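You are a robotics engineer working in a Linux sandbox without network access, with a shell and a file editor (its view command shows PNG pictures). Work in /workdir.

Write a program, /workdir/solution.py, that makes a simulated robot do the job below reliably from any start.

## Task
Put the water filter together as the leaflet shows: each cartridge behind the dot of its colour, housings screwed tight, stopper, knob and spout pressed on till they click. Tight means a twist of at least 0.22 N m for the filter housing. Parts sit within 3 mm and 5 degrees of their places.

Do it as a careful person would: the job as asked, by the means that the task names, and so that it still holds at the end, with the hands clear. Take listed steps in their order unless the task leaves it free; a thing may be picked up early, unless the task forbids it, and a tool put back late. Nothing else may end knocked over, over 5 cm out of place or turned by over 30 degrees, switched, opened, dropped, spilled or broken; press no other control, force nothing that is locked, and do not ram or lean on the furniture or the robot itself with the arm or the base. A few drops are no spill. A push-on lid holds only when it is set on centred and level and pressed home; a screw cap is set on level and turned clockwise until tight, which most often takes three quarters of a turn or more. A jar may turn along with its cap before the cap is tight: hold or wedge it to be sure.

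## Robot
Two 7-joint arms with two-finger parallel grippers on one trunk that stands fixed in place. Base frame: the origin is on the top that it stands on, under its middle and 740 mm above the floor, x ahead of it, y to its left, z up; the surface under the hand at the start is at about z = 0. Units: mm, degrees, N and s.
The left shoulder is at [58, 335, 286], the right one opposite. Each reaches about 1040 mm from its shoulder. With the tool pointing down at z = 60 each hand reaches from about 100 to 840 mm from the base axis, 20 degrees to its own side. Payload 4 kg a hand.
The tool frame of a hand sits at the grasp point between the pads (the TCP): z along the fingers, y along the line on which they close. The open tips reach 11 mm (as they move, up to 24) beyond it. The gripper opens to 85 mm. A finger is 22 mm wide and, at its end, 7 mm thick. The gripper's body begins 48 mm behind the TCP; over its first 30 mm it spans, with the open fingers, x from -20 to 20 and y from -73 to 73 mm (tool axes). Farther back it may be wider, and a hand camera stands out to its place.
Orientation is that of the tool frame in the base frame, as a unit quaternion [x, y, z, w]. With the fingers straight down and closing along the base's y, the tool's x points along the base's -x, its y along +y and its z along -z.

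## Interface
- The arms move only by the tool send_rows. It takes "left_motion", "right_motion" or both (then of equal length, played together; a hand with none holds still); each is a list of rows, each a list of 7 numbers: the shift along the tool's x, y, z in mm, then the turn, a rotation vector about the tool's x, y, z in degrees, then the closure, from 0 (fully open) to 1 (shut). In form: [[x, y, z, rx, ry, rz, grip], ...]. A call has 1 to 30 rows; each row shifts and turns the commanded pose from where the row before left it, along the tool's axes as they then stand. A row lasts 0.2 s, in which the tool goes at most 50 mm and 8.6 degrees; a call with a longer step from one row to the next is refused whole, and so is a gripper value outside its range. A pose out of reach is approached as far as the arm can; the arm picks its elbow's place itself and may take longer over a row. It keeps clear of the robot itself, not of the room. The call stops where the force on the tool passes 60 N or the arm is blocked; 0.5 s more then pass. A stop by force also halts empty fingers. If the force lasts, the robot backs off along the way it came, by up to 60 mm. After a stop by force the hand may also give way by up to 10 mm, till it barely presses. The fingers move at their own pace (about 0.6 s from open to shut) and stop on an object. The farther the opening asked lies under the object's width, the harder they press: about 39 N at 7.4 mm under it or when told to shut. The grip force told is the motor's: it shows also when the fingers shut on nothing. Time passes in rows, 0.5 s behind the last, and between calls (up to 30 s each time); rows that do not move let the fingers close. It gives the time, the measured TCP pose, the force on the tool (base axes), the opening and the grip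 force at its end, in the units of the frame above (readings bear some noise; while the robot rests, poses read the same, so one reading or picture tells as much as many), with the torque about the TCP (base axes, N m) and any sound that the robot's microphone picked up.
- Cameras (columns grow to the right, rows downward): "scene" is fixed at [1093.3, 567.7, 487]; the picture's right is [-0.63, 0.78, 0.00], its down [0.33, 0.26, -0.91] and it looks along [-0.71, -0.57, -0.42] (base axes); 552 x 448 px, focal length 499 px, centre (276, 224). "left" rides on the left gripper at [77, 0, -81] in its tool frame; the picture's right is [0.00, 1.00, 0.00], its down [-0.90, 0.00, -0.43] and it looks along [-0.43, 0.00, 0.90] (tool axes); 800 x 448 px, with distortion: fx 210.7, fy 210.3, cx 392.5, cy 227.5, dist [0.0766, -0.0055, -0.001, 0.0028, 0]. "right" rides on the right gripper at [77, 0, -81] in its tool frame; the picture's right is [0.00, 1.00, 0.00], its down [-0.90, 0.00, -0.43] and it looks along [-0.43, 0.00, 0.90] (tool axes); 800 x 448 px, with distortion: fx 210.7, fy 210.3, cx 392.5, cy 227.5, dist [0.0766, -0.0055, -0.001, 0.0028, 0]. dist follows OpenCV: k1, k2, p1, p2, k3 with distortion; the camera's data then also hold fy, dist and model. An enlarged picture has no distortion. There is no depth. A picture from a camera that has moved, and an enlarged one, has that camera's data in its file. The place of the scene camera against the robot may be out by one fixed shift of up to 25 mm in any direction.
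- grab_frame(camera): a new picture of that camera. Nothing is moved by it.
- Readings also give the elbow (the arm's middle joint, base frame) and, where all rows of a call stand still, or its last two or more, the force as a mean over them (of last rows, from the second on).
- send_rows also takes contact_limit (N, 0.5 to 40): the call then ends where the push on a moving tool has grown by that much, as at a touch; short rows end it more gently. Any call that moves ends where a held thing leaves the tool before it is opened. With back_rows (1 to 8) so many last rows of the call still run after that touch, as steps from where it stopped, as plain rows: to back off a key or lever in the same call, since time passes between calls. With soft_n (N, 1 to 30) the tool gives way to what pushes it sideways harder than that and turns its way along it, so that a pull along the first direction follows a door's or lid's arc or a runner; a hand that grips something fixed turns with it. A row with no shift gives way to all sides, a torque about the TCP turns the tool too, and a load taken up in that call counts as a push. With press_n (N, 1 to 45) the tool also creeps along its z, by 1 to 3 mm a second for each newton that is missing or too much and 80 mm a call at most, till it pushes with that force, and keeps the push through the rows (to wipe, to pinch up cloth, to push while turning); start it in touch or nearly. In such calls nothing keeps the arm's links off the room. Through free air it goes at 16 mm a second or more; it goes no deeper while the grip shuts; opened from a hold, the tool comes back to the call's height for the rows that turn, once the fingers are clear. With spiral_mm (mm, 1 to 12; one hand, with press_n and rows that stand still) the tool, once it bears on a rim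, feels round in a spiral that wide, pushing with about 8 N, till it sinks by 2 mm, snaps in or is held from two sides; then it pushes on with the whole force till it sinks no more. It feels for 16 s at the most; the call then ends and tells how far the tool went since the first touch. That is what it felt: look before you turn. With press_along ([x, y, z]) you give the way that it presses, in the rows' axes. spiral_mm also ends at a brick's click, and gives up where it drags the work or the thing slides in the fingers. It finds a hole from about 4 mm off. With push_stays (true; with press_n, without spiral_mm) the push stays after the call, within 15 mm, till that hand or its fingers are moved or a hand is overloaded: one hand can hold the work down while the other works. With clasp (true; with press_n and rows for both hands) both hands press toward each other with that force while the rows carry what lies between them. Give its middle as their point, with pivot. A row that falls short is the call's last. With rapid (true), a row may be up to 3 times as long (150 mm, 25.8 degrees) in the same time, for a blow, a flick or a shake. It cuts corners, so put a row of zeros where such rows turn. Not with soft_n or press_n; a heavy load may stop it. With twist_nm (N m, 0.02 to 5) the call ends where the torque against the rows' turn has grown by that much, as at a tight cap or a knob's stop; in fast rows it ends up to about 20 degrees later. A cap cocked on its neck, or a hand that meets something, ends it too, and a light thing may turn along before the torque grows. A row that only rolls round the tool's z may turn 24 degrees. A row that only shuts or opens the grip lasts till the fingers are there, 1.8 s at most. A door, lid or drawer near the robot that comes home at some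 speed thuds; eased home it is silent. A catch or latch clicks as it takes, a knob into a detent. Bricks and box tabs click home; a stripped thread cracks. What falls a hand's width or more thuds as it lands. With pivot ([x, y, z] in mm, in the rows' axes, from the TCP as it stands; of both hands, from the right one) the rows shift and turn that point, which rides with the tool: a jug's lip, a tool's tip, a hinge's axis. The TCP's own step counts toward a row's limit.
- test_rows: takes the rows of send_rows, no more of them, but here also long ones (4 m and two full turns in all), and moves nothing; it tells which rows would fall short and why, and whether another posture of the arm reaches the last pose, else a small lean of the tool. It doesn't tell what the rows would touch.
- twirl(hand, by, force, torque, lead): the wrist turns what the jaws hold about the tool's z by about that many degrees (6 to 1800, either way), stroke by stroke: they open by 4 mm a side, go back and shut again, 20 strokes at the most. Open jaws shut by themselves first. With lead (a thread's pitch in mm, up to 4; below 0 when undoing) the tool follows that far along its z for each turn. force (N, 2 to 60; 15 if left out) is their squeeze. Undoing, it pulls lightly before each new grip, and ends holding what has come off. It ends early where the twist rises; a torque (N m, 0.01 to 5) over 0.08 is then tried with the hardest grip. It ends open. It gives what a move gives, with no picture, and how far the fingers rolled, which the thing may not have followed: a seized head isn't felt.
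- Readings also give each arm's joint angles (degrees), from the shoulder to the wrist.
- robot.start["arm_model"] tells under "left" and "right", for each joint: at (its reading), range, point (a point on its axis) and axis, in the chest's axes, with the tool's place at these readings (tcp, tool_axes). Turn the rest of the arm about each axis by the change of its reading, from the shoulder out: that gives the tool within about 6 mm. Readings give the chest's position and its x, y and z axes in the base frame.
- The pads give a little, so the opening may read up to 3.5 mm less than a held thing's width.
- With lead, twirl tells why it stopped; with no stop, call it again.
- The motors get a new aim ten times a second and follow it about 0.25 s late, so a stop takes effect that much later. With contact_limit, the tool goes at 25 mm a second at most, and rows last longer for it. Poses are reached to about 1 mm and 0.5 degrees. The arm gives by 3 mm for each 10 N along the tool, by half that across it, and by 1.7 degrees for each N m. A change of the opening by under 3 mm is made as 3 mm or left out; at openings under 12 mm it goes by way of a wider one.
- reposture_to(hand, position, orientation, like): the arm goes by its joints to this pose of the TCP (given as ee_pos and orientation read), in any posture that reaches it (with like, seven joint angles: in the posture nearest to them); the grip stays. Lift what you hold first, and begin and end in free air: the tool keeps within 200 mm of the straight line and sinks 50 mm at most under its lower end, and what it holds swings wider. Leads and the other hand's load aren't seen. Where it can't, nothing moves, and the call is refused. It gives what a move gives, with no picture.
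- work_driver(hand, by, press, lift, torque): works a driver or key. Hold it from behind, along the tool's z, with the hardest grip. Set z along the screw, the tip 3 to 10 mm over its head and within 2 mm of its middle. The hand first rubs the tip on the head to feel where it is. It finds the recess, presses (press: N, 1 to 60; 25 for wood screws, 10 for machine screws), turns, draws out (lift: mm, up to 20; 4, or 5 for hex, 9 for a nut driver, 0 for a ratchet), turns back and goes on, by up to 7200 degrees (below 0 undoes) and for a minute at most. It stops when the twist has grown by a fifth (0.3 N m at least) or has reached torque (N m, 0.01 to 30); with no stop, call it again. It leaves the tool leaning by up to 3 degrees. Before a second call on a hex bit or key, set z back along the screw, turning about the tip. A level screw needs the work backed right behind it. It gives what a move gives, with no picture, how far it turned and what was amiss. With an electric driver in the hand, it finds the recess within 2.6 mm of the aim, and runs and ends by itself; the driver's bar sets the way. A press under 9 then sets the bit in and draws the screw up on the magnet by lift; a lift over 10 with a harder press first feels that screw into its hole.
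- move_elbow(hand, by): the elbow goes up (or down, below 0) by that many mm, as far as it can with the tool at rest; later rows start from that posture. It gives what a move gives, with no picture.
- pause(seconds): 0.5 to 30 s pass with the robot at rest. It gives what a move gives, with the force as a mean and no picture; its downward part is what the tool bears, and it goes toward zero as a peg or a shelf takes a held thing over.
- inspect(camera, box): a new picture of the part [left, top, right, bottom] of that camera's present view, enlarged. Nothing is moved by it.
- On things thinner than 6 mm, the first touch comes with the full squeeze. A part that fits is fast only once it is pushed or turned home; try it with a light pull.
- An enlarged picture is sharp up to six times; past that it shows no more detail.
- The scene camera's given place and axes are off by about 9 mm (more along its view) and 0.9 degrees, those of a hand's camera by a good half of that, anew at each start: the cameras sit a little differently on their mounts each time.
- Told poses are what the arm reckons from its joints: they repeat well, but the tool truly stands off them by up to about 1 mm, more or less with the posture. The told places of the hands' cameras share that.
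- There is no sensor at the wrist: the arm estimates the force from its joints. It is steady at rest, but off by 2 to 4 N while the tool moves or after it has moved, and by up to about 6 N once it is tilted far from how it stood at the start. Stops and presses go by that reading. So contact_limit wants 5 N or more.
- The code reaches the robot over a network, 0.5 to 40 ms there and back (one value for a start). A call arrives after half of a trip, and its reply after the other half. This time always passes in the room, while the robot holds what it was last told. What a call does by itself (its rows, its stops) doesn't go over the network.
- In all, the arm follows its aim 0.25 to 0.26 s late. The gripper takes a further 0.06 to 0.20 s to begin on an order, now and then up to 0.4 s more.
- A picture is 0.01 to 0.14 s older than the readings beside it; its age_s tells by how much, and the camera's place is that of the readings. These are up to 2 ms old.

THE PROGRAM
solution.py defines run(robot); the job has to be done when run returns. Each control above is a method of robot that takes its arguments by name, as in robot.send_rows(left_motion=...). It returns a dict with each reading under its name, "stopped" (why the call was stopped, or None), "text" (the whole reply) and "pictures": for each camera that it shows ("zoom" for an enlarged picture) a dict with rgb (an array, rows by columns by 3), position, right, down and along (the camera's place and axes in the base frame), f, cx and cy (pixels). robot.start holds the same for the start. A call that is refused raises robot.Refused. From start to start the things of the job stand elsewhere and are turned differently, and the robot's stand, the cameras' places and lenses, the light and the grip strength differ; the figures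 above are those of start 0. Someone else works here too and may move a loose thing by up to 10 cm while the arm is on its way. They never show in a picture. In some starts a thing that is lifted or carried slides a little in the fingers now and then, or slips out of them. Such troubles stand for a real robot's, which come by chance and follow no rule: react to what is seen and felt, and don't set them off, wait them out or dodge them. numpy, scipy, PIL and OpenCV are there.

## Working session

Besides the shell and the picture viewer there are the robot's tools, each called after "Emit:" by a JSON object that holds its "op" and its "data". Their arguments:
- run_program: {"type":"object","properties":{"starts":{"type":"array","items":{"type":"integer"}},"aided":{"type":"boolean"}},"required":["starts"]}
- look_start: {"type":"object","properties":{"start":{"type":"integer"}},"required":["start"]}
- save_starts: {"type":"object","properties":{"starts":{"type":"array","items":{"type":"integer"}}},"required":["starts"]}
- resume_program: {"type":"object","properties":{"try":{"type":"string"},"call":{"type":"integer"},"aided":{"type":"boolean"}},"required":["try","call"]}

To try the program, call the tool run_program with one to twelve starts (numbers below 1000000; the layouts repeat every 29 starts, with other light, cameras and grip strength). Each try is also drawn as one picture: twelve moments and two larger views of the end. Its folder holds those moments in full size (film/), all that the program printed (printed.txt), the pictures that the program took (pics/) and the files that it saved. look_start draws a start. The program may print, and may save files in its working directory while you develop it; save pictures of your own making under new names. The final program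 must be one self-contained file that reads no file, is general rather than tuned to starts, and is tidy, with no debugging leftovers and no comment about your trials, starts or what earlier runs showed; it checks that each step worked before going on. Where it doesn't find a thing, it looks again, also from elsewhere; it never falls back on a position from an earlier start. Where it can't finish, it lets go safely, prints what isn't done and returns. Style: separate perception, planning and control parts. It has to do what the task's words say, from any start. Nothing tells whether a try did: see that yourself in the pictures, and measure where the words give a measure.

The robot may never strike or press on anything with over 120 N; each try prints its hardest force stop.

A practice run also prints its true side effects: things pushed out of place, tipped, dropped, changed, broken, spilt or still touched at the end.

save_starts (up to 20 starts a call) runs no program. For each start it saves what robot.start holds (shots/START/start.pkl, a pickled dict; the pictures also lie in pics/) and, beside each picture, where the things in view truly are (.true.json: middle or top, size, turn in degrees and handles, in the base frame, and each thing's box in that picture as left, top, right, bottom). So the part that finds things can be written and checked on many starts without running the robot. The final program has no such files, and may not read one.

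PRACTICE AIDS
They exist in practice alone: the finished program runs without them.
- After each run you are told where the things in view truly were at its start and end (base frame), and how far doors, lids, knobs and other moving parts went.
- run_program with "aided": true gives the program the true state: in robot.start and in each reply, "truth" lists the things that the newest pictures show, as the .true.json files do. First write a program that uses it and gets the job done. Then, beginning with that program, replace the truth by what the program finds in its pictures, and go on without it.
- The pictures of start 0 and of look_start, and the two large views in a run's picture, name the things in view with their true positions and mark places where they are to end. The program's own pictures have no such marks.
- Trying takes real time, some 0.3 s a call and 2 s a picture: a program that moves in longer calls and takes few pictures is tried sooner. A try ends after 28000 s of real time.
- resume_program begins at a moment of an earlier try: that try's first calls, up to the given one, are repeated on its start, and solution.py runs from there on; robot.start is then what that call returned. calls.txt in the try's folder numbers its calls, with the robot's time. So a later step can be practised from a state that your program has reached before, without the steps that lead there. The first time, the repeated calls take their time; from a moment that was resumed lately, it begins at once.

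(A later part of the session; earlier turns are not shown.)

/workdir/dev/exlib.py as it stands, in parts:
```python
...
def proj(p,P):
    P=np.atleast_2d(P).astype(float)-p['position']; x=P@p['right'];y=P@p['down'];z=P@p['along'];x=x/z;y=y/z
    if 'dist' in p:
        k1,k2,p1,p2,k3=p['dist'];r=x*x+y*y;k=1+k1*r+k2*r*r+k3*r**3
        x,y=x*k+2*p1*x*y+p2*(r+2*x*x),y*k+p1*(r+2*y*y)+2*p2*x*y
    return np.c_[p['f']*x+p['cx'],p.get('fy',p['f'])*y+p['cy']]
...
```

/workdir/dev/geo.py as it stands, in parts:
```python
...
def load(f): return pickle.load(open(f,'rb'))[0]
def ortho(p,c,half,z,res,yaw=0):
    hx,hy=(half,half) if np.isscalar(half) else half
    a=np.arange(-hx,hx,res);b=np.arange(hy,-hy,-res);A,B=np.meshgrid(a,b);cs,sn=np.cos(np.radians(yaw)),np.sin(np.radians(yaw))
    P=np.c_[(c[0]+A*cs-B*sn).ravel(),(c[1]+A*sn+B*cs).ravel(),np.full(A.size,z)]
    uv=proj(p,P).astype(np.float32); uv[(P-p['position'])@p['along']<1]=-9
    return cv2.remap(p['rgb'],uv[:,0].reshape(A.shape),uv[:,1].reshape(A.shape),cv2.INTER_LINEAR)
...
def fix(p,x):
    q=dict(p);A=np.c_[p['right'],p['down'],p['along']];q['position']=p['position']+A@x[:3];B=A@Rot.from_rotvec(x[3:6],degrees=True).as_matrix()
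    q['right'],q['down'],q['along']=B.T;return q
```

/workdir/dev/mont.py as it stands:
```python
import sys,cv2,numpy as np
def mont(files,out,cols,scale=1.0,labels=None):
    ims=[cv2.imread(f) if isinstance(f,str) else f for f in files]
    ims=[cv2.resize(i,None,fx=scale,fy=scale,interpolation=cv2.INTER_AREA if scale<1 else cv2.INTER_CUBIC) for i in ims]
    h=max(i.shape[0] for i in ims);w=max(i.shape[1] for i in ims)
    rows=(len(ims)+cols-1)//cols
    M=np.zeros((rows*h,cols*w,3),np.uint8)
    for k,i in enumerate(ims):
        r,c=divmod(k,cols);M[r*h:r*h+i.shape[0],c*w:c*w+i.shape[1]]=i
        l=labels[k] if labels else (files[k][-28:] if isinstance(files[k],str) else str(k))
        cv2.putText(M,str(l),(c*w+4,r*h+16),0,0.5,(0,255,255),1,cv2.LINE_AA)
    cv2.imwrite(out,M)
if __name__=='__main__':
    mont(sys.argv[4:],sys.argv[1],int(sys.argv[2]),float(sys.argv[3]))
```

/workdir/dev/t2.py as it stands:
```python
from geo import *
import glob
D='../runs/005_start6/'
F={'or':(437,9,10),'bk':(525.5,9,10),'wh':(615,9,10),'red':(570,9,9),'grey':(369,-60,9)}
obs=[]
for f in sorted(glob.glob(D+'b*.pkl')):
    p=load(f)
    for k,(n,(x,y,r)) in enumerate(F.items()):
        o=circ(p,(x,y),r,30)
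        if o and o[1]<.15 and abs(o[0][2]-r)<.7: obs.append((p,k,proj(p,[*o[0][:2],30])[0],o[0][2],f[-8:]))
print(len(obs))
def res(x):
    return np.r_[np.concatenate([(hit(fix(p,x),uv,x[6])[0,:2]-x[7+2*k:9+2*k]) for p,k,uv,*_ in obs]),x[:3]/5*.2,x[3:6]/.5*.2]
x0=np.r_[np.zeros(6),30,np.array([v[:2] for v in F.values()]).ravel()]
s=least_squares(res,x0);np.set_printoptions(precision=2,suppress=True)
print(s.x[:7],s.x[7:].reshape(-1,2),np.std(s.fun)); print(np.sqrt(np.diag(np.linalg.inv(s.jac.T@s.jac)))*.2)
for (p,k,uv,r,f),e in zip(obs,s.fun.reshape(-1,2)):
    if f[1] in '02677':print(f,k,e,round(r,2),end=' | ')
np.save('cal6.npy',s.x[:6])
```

Emit:
{"op": "run_program", "data": {"starts": [6]}}

```text
start 6: the program ran to its end; ended at 98 s after 95 calls; force stops 0; side effects: none; picture: runs/006_start6/film.png
truly, at the start (base frame, mm): sealing ring middle [662.0, 182.0, 19.0], turned 161.0 degrees; white cartridge middle [726.0, 44.0, 44.0], turned 178.0 degrees; sealing ring middle [588.0, 208.0, 19.0], turned 161.0 degrees; black cartridge middle [742.0, -72.0, 44.0], turned -155.0 degrees; sealing ring middle [515.0, 234.0, 19.0], turned 161.0 degrees; orange cartridge middle [823.0, 53.0, 44.0], turned -161.0 degrees; filter housing middle [206.0, 33.0, 62.0], turned 153.0 degrees; filter housing middle [236.0, -80.0, 62.0], turned 167.0 degrees; filter housing middle [103.0, -29.0, 27.0], turned -98.0 degrees; filter spout middle [317.0, 182.0, 73.0], turned 157.0 degrees; drain stopper middle [397.0, 149.0, 25.0], turned 157.0 degrees; tap knob middle [361.0, 72.0, 11.0], turned 71.0 degrees; small block middle [365.0, 162.0, 11.0], turned 157.0 degrees; filter leaflet middle [443.0, -254.0, 133.0], turned -173.0 degrees;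 ribbed board middle [588.0, 208.0, 9.0], turned 161.0 degrees
truly, at the end (base frame, mm): sealing ring middle [662.0, 182.0, 19.0], turned 161.0 degrees; white cartridge middle [726.0, 44.0, 44.0], turned 178.0 degrees; sealing ring middle [588.0, 208.0, 19.0], turned 161.0 degrees; black cartridge middle [742.0, -72.0, 44.0], turned -155.0 degrees; sealing ring middle [515.0, 234.0, 19.0], turned 161.0 degrees; orange cartridge middle [823.0, 53.0, 44.0], turned -161.0 degrees; filter housing middle [206.0, 33.0, 62.0], turned 153.0 degrees; filter housing middle [236.0, -80.0, 62.0], turned 167.0 degrees; filter housing middle [103.0, -29.0, 27.0], turned -98.0 degrees; filter spout middle [317.0, 182.0, 73.0], turned 157.0 degrees; drain stopper middle [397.0, 149.0, 25.0], turned 157.0 degrees; tap knob middle [361.0, 72.0, 11.0], turned 71.0 degrees; ribbed board middle [588.0, 208.0, 9.0], turned 161.0 degrees; small block middle [365.0, 162.0, 11.0], turned 157.0 degrees; filter leaflet middle [443.0, -254.0, 133.0], turned -173.0 degrees
 0.1 -0.2] dt 1.5 0.8 None []
lin [500.    3.8 113.6] dq [ -2.7   9.5  -4.    8.4  -6.  -16.3  10.6] pred err [ 0.1  0.1  0.4 -0.2 -0.6  0.4  0.7] perr [ 0.3 -0.3 -0.1] None
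  settled [ 0.  -0.8 -0.3]
lin [500.    3.  213.3] dq [ 2.4 -8.4  3.8 -6.7  5.  13.7 -9.1] pred err [-0.7 -0.1 -1.1  0.   0.9 -0.2 -0.7] perr [-0.2  0.3  0.6] None
rep left [48.7 36.9 -0.  53.8  0.  89.3 86.3] max dq 36.0 err q [-0.5 -0.  -1.2  0.1  0.7 -0.1 -0.4] err p [-0.1  0.1 -0.2] dt 2.5 1.2 None []
lin [432.8 -97.2 309. ] dq [ 0.   0.1  0.  -0.1  0.   0.1 -0.1] pred err [-0.  -0.1 -0.   0.1 -0.  -0.1  0.1] perr [-0.   0.2 -0.2] None
  settled [ 0.1  0.2 -0.2]
rep left [  22.6    9.7    1.8  117.5  -27.5   36.  -120.8] max dq 207.0 err q [ 3.1 -0.2  3.4  0.2 -0.6  0.1  0.5] err p [0.2 0.1 0.3] dt 11.2 6.1 None []
lin [424.9 100.  198.3] dq [-1.7  3.4 -1.7  3.2 -5.2 -5.4  6.2] pred err [-3.1  0.1 -3.3  0.   0.8 -0.3 -0.7] perr [-0.4  0.6 -0.6] None
  settled [-0.6  0.5 -0.1]
lin [400. 100. 250.] dq [ 14.5   4.2   1.9 -23.8  31.7  35.3  -8.3] pred err [ 0.3  0.   0.  -0.   0.3 -0.  -0.3] perr [ 0.3 -0.5 -0.2] None
lin [500. 200. 250.] dq [-11.3   6.1   9.7  -8.8  -4.6   3.3  -8.2] pred err [ 0.1 -0.1  0.2  0.  -0.2  0.1  0.3] perr [ 0.  -0.1  0.6] None
lin [500. 200. 100.] dq [ -1.4  11.4  -1.8  12.9  -3.1 -24.1   2.6] pred err [ 0.5  0.1  0.7 -0.2 -0.6  0.3  0.2] perr [ 0.  -0.4 -0.1] None
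lin [500. 200. 100.] dq [ 10.8   1.6  16.5   0.7 -12.8   2.1 -48.1] pred err [ 4.8  1.5  7.9  0.3 -6.3  1.8  6. ] perr [0.2 0.4 0.2] None
t 94.2 left [500.2, 200.5, 98.9] F [1.3, -0.2, 0.2] M [0.12, -0.13, -0.18] w 85.1 0.0 stop None {"left joints allow a turn about the tool's z of": [360.0, -30.0]}
t 94.9 left [500.3, 200.1, 99.1] F [1.2, 0.1, 0.1] M [0.1, -0.01, -0.05] w 85.1 0.0 stop None {"left joints allow a turn about the tool's z of": [360.0, -30.0]}
t 95.6 left [500.1, 200.3, 98.9] F [1.3, 0.3, -0.1] M [-0.15, 0.13, -0.05] w 85.1 0.1 stop None {"left joints allow a turn about the tool's z of": [360.0, -30.0]}
t 96.3 left [499.9, 200.1, 98.8] F [1.3, 0.3, 0.0] M [-0.15, 0.13, -0.06] w 85.1 0.0 stop None {"left joints allow a turn about the tool's z of": [360.0, -30.0]}
t 97.0 left [499.9, 200.1, 98.9] F [1.5, 0.2, 0.1] M [-0.14, 0.17, -0.05] w 85.1 0.1 stop None {"left joints allow a turn about the tool's z of": [360.0, -30.0]}
t 97.7 left [499.9, 200.1, 98.8] F [1.2, 0.3, -0.1] M [-0.14, 0.12, -0.05] w 85.1 0.1 stop None {"left joints allow a turn about the tool's z of": [360.0, -30.0]}
```

```bash
cd /workdir; cut -c1-220 runs/006_start6/printed.txt | head -32; cd dev; sed -e "s#005_start6#006_start6#; s/^F=.*/F={'or':(450,10,10),'bk':(540,10,10),'wh':(630,10,10),'red':(585,10,9),'grey':(380,-60,9)}/" -i t2.py; cat > t1.py <<'E'
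from geo import *
from mont import mont
D='../runs/006_start6/'
ims=[ortho(load(D+f'f{i}.pkl'),(500,-30),(190,80),30,1)[...,::-1] for i in(0,1,2,3,4,5,6,7)]
mont(ims,'o/a.png',4,1)
E
python3 t1.py
```

```text
rep right [  5. -15.   0. 100.   0.  85. 150.] max dq 37.0 err q [ 1.4 -0.1  0.9  0.1  0.3  0.  -0.5] err p [-0.6 -0.2 -0. ] dt 2.4 1.5 None []
rep left [ 29.8  33.7 -24.6  74.6  13.9  74.6 125.7] max dq 45.0 err q [-0.9  0.3 -1.8  0.1  1.1  0.  -1.1] err p [-0.1 -0.5 -1. ] dt 2.6 1.5 None []
lin [435.1 -30.  246. ] dq [-0.1  0.  -0.  -0.1 -0.   0.2  0.2] pred err [-0.1 -0.3 -0.1  0.2 -0.1 -0.2 -0.1] perr [-0.3  0.3  1.4] None
  settled [-0.3  0.2  1. ]
rep left [ 28.7  39.7 -22.1  66.3  14.3  76.5 130.6] max dq 9.0 err q [-0.7  0.1 -1.3  0.1  0.8 -0.  -0.7] err p [ 0.4  0.3 -0.3] dt 1.3 0.7 None []
lin [491. -30. 129.] dq [  0.2   5.6   1.5   9.2   2.3 -14.3  -2.1] pred err [-0.3  0.1 -0.6 -0.   0.5  0.3 -0.1] perr [-0.7 -0.3  0.2] None
  settled [-0.7  0.1  0.1]
lin [490.3 -29.9 229.1] dq [-0.1 -5.4 -1.5 -9.3 -2.3 14.3  2.3] pred err [-0.3  0.  -0.7  0.   0.4  0.  -0.3] perr [0.  0.1 0.2] None
rep left [  20.6   34.9  -23.9   72.3   13.9   75.6 -134.1] max dq 264.0 err q [ 0.4 -0.3  0.7  0.2 -0.4 -0.3  0.5] err p [-0.3 -0.4  0.5] dt 13.9 7.8 None []
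lin [500.   34.9 246. ] dq [-0.   0.2  0.1 -0.2 -0.1  0.2 -0.1] pred err [ 0.  -0.2  0.1  0.4  0.  -0.4 -0.3] perr [ 0.5  0.5 -0.6] None
  settled [0.7 0.3 0.2]
rep left [  25.6   28.2    2.4   87.5  -23.    58.2 -102.4] max dq 36.0 err q [-0.2  0.  -0.1 -0.1 -0.3  0.2  0.5] err p [ 0.3 -0.4  0.3] dt 2.7 1.6 None []
lin [500.   26.6 133.9] dq [ -1.3   7.2  -2.1   7.8  -3.5 -14.2   6.4] pred err [ 0.2 -0.1  0.2  0.1  0.1 -0.1 -0.2] perr [-0.4  0.3 -0.5] None
  settled [-0.5  0.4 -0.1]
lin [499.5  27.  233.8] dq [ 1.7 -7.4  2.6 -8.2  3.8 14.7 -6.9] pred err [ 0.2 -0.1  0.4  0.2 -0.1 -0.   0. ] perr [0.1 0.7 0.1] None
rep left [  53.    61.9   17.    23.6    3.4  112.9 -131.6] max dq 64.0 err q [ 0.3  0.   0.9 -0.  -0.6  0.   0.2] err p [ 0.3 -0.3  0. ] dt 3.5 2.2 None []
lin [500.  -63.7 123.5] dq [  1.5   2.1  -0.7  15.5  -0.7 -16.9  -3.3] pred err [ 0.2  0.   0.2  0.  -0.1  0.1  0.1] perr [-0.8 -0.4  0.3] None
  settled [-0.4  0.5  0.3]
lin [499.6 -63.2 223.8] dq [ -1.5  -2.3   0.6 -13.7   0.7  15.3   3.2] pred err [ 0.1 -0.2  0.3  0.4 -0.2 -0.2 -0.1] perr [0.1 0.7 0.1] None
rep left [ 36.1  45.2  -0.   52.7   0.   82.1 -36.1] max dq 95.0 err q [-0.4  0.  -1.  -0.1  0.9  0.1 -0.6] err p [0.  0.3 0.2] dt 5.5 2.7 None []
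lin [552. -30. 219.] dq [-0.1  0.3 -0.1  1.6 -0.1 -1.9  0.2] pred err [ 0.1  0.1  0.1 -0.2  0.1  0.3 -0.2] perr [0.1 0.1 0.2] None
  settled [0.1 0.  0.5]
lin [552.1 -30.  319.5] dq [  0.2  -0.1   0.2 -18.   -0.3  18.1   0.3] pred err [ 0.  -0.2  0.1  0.5 -0.  -0.3 -0.1] perr [-0.2  0.2 -0.9] None
rep left [ 43.1  32.3  -0.9  77.6   8.3  63.1 -47.2] max dq 41.0 err q [ 0.3 -0.1  0.3  0.2  0.1 -0.1 -0.2] err p [-0.2 -0.   0.1] dt 2.5 1.3 None []
lin [489.  -30.  119.4] dq [  0.3   7.2   0.7   9.2   1.  -16.3  -2.3] pred err [-0.3  0.1 -0.3 -0.  -0.4  0.   0.7] perr [-0.3 -0.1 -0.7] None
  settled [-0.1 -0.1 -0.2]
lin [488.9 -30.1 219.2] dq [-0.4 -6.6 -0.7 -8.2 -1.  14.7  2.2] pred err [ 0.1 -0.   0.  -0.1 -0.1  0.2  0.1] perr [-0.7 -0.2  0.2] None
rep left [ 28.3  30.5   0.   83.5 -20.8  58.   71.6] max dq 118.0 err q [-0.2 -0.1 -0.5  0.1  0.6 -0.1 -0.5] err p [-0.2  0.6 -0.1] dt 6.6 3.2 None []
lin [500.  -14.2 225.4] dq [-0.2  0.4 -0.2  0.4 -0.3 -0.7  0.5] pred err [-0.2  0.1 -0.1 -0.2 -0.2  0.2  0. ] perr [ 0.1 -0.7 -0.1] None
  settled [ 0.2 -0.5  0.3]
lin [500.2 -14.7 325.7] dq [  0.7  -3.9   1.1 -12.4   1.9  15.5  -5.5] pred err [-0.5 -0.1 -0.9 -0.   0.5 -0.  -0.5] perr [-0.4  0.3 -0.3] None
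rep left [ 26.6  28.7   4.3  88.8 -30.5  56.3  82.8] max dq 17.0 err q [-1.7  0.  -2.8 -0.2  1.9 -0.5 -1.4] err p [-0.1  0.1 -0.2] dt 1.5 0.8 None []
```

View /workdir/dev/o/a.png

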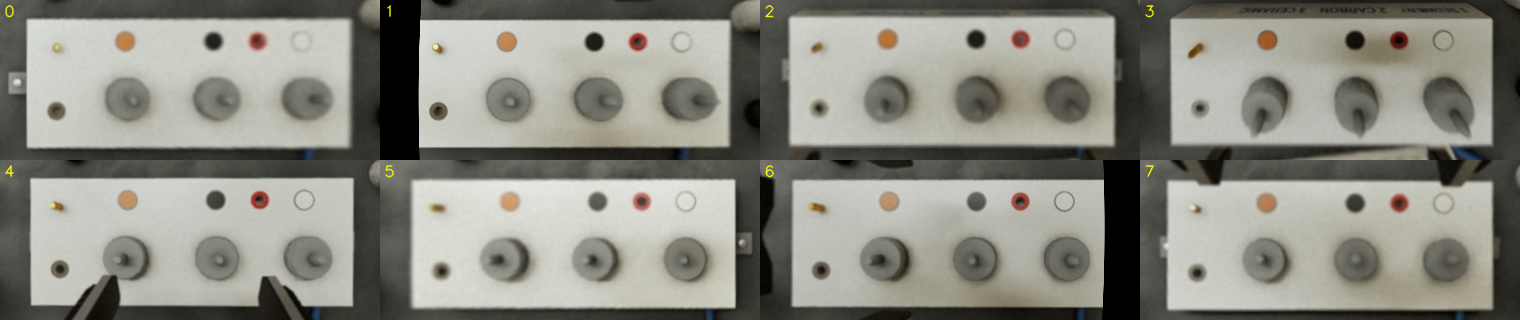

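```bash
cd /workdir/dev; sed -e "s/^F=.*/F={'or':(436,10,10),'bk':(525,10,10),'wh':(614,10,10),'red':(569,10,9),'grey':(368,-60,9)}/; s/circ(p,(x,y),r,30)/circ(p,(x,y),r,30,w=5)/; s/f\[1\] in '02677'/1/" -i t2.py; python3 t2.py | cut -c1-2500
```

```text
71
[ 0.54 -0.09 -5.14 -0.3  -0.22 -0.05 30.38] [[435.57   9.88]
 [525.6    9.82]
 [615.66   9.77]
 [570.57   9.81]
 [365.56 -61.15]] 0.19959367269751543
[0.11 0.09 0.3  0.02 0.02 0.06 0.09 0.09 0.1  0.07 0.07 0.16 0.15 0.11
 0.11 0.17 0.18]
b0_0.pkl 0 [ 0.22 -0.29] 10.23 | b0_0.pkl 4 [ 0.3  -0.23] 9.24 | b0_1.pkl 1 [ 0.11 -0.24] 10.23 | b0_2.pkl 2 [ 0.02 -0.15] 10.25 | b0_2.pkl 3 [ 0.12 -0.2 ] 9.19 | 10_0.pkl 0 [-0.3 -0.1] 10.23 | 10_0.pkl 4 [-0.18 -0.05] 9.21 | 10_1.pkl 0 [-0.29 -0.09] 10.23 | 10_1.pkl 1 [-0.26 -0.  ] 10.24 | 10_1.pkl 3 [-0.14 -0.01] 9.2 | 10_2.pkl 1 [-0.21 -0.07] 10.27 | 10_2.pkl 2 [-0.01 -0.06] 10.34 | 10_2.pkl 3 [-0.09 -0.05] 9.22 | b1_0.pkl 4 [ 0.19 -0.36] 9.22 | b1_1.pkl 1 [ 0.17 -0.3 ] 10.17 | b1_2.pkl 2 [ 0.2  -0.22] 10.19 | b1_2.pkl 3 [ 0.24 -0.27] 9.16 | b2_0.pkl 0 [0.08 0.11] 10.23 | b2_0.pkl 4 [0.17 0.2 ] 9.21 | b2_1.pkl 0 [0.05 0.24] 10.22 | b2_1.pkl 1 [-0.03  0.25] 10.24 | b2_1.pkl 3 [0.01 0.26] 9.21 | b2_2.pkl 1 [ 0.32 -0.02] 10.25 | b2_2.pkl 2 [ 0.37 -0.02] 10.3 | b2_2.pkl 3 [ 0.4  -0.02] 9.23 | b3_0.pkl 0 [-0.24 -0.07] 10.16 | b3_0.pkl 4 [-0.02  0.03] 9.12 | b3_1.pkl 0 [-0.28 -0.05] 10.15 | b3_1.pkl 1 [-0.38 -0.05] 10.2 | b3_1.pkl 3 [-0.3  -0.05] 9.2 | b3_2.pkl 1 [-0.34 -0.05] 10.21 | b3_2.pkl 2 [-0.23 -0.04] 10.29 | b3_2.pkl 3 [-0.25 -0.06] 9.22 | b4_0.pkl 0 [0.26 0.04] 10.2 | b4_0.pkl 4 [0.35 0.14] 9.13 | b4_1.pkl 0 [0.25 0.07] 10.18 | b4_1.pkl 1 [0.18 0.15] 10.21 | b4_1.pkl 3 [0.27 0.18] 9.19 | b4_2.pkl 1 [0.2  0.13] 10.21 | b4_2.pkl 2 [0.3  0.21] 10.28 | b4_2.pkl 3 [0.29 0.16] 9.21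 | b5_0.pkl 0 [ 0.31 -0.16] 10.25 | b5_0.pkl 4 [ 0.14 -0.12] 9.2 | b5_1.pkl 1 [ 0.21 -0.04] 10.23 | b5_2.pkl 2 [0.02 0.04] 10.23 | b5_2.pkl 3 [0.17 0.  ] 9.21 | b6_0.pkl 0 [0.22 0.12] 10.16 | b6_0.pkl 4 [-0.08  0.16] 9.14 | b6_1.pkl 1 [0.14 0.19] 10.14 | b6_2.pkl 2 [0.01 0.18] 10.2 | b7_0.pkl 0 [-0.25  0.09] 10.27 | b7_0.pkl 4 [-0.41  0.11] 9.32 | b7_1.pkl 0 [-0.24  0.08] 10.27 | b7_1.pkl 1 [-0.25  0.08] 10.22 | b7_1.pkl 3 [-0.25  0.07] 9.19 | b7_2.pkl 1 [-0.25  0.08] 10.23 | b7_2.pkl 2 [-0.43  0.07] 10.21 | b7_2.pkl 3 [-0.26  0.08] 9.2 | b8_0.pkl 0 [-0.12  0.1 ] 10.19 | b8_0.pkl 4 [-0.45  0.11] 9.27 | b8_1.pkl 0 [-0.12  0.11] 10.18 | b8_1.pkl 1 [-0.15  0.08] 10.12 | b8_1.pkl 3 [-0.25  0.01] 9.05 | b8_2.pkl 1 [-0.15  0.09] 10.13 | b8_2.pkl 2 [-0.44  0.04] 10.12 | b8_2.pkl 3 [-0.27  0.01] 9.06 | b9_1.pkl 0 [ 0.44 -0.18] 10.28 | b9_1.pkl 1 [ 0.36 -0.14] 10.25 | b9_2.pkl 1 [ 0.33 -0.14] 10.26 | b9_2.pkl 2 [ 0.19 -0.05] 10.25 | b9_2.pkl 3 [ 0.31 -0.11] 9.18 | 
```

```bash
cd /workdir/dev; cat >> geo.py <<'E'
def side(p,c,u,xr,zr,res):
    """picture on the vertical plane through c along u"""
    a=np.arange(xr[0],xr[1],res);b=np.arange(zr[1],zr[0],-res);A,B=np.meshgrid(a,b)
    P=np.c_[(c[0]+A*u[0]).ravel(),(c[1]+A*u[1]).ravel(),B.ravel()];uv=proj(p,P).astype(np.float32)
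    im=cv2.remap(p['rgb'],uv[:,0].reshape(A.shape),uv[:,1].reshape(A.shape),cv2.INTER_CUBIC)[...,::-1].copy()
    return im
def wire(p,c,prof,half,zc,size=400,axis=None):
    """crop with circles (z,r) drawn"""
    C=np.array([c[0],c[1],zc]);u=proj(p,C)[0];r=half/np.linalg.norm(C-p['position'])*p['f'];k=size/(2*r)
    M=np.array([[k,0,size/2-k*u[0]],[0,k,size/2-k*u[1]]]);im=cv2.warpAffine(p['rgb'][...,::-1],M,(size,size),flags=cv2.INTER_CUBIC)
    im=np.clip(255*(im/255.)**.75,0,255).astype(np.uint8)
    a=np.linspace(0,2*np.pi,40,endpoint=False)
    for z,rr in prof:
        q=proj(p,np.c_[c[0]+rr*np.cos(a),c[1]+rr*np.sin(a),0*a+z])*k+M[:,2]
        for w in q: cv2.circle(im,(int(w[0]*16),int(w[1]*16)),12,(0,255,0),-1,cv2.LINE_AA,4)
    return im
E
cat > t1.py <<'E'
from geo import *
from mont import mont
D='../runs/006_start6/';x=np.load('cal6.npy')
L=lambda n:fix(load(D+n+'.pkl'),x)
ims=[wire(L(n),(525.6,-48.2),[(30,22),(42,22),(42,5),(58,5),(62,3)],34,42) for n in('b3_1','b1_1','b8_1','b10_1')]
ims+=[wire(L(n),(365.6,2.9),[(30,3.5),(40,3.5),(42,2.5)],14,36) for n in('b3_0','b6_0','b8_0')]
ims+=[wire(L(n),(365.56,-61.15),[(30.3,9),(30.3,4.5),(18,4.5)],14,30) for n in('b1_0',)]
mont(ims,'o/a.png',4,1)
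for n in('f2','f4'):
    o=ortho(L(n),(500,-30),(190,80),30,.25).astype(float).sum(2)
    gx=np.diff(o[280:330].mean(0));gy=np.diff(o[:,300:360].mean(1))
    print(310+(gx.argmax()+.5)/4,310+(gx[1200:].argmin()+1200.5)/4,50-(gy[:120].argmax()+.5)/4,50-(gy.argmin()+.5)/4)
E
python3 t1.py
```

```text
334.875 666.125 33.375 -98.625
334.875 666.625 32.375 -79.625
```

View /workdir/dev/o/a.png

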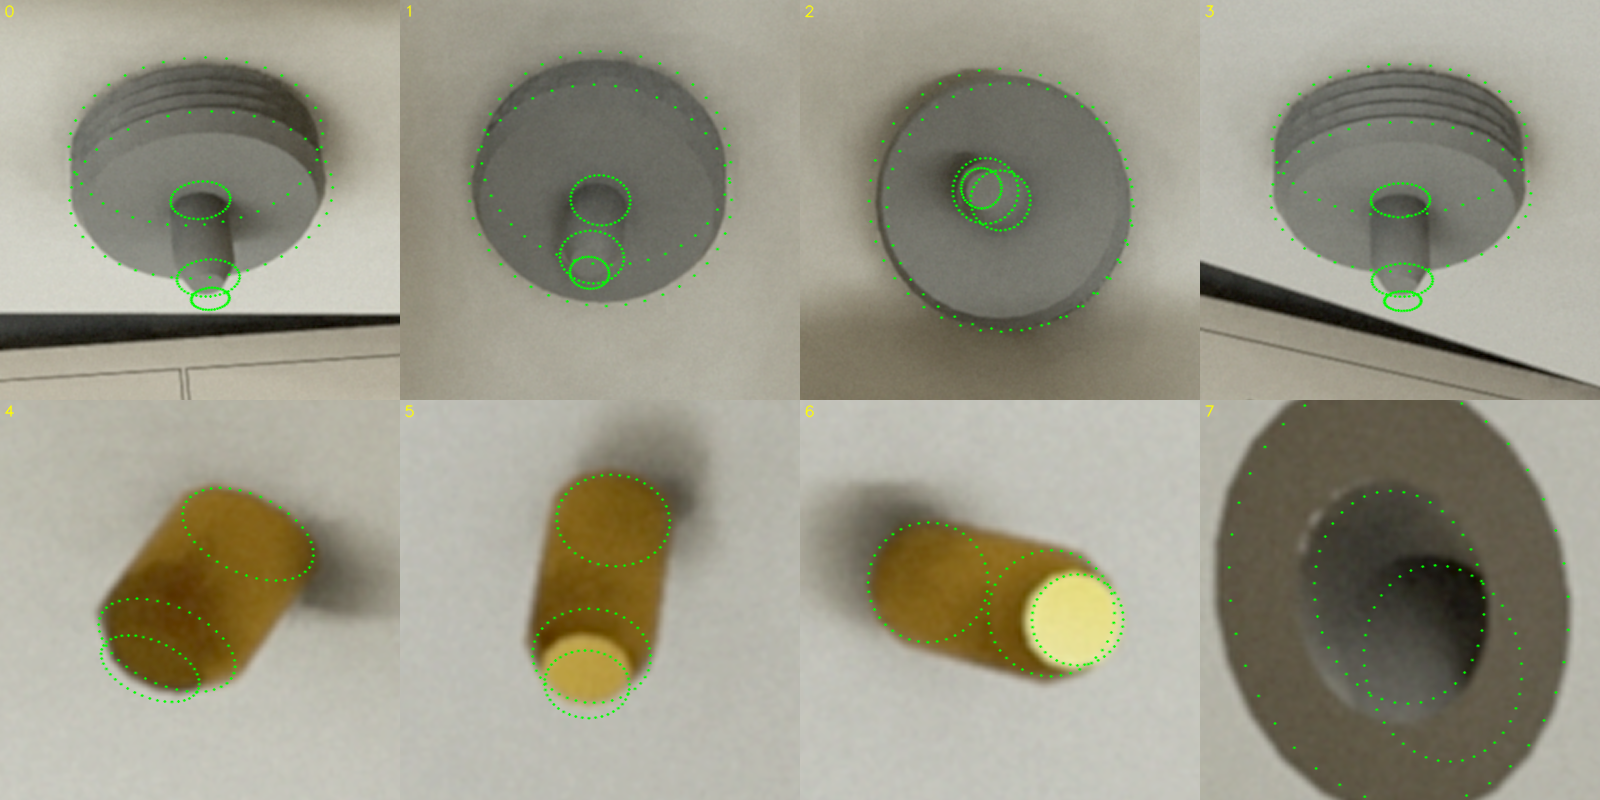

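```bash
cd /workdir/dev; cat > t5.py <<'E'
from geo import *
from mont import mont
ims=[]
def grid(im,xr,zr,res,step=50):
    for x in range(xr[0],xr[1],step):
        cv2.line(im,(int((x-xr[0])/res),0),(int((x-xr[0])/res),im.shape[0]),(0,0,255) if x==0 else (0,200,0),1)
    for z in range(zr[0],zr[1],step):
        cv2.line(im,(0,int((zr[1]-z)/res)),(im.shape[1],int((zr[1]-z)/res)),(0,0,255) if z==0 else (0,200,0),1)
    return im
for s,u in((9,(1,0)),(6,(1,0)),(3,(0,1)),(22,(1,0))):
    p=pickle.load(open(f'../shots/{s}/start.pkl','rb'))['pictures']['scene']
    ims.append(grid(side(p,(0,0),u,(-250,150),(-50,550),1.25),(-250,150),(-50,550),1.25))
st=pickle.load(open(f'../shots/7/start.pkl','rb'));p=st['pictures']['scene'];e=st['left_ee_pos']
ims.append(cv2.resize(grid(side(p,e,(1,0),(-150,100),(int(e[2])-50,int(e[2])+250),.65),(-150,100),(-50,250),.65),None,fx=1,fy=1))
mont(ims,'o/a.png',5,1)
E
python3 t5.py
```

```text
(no output)
```

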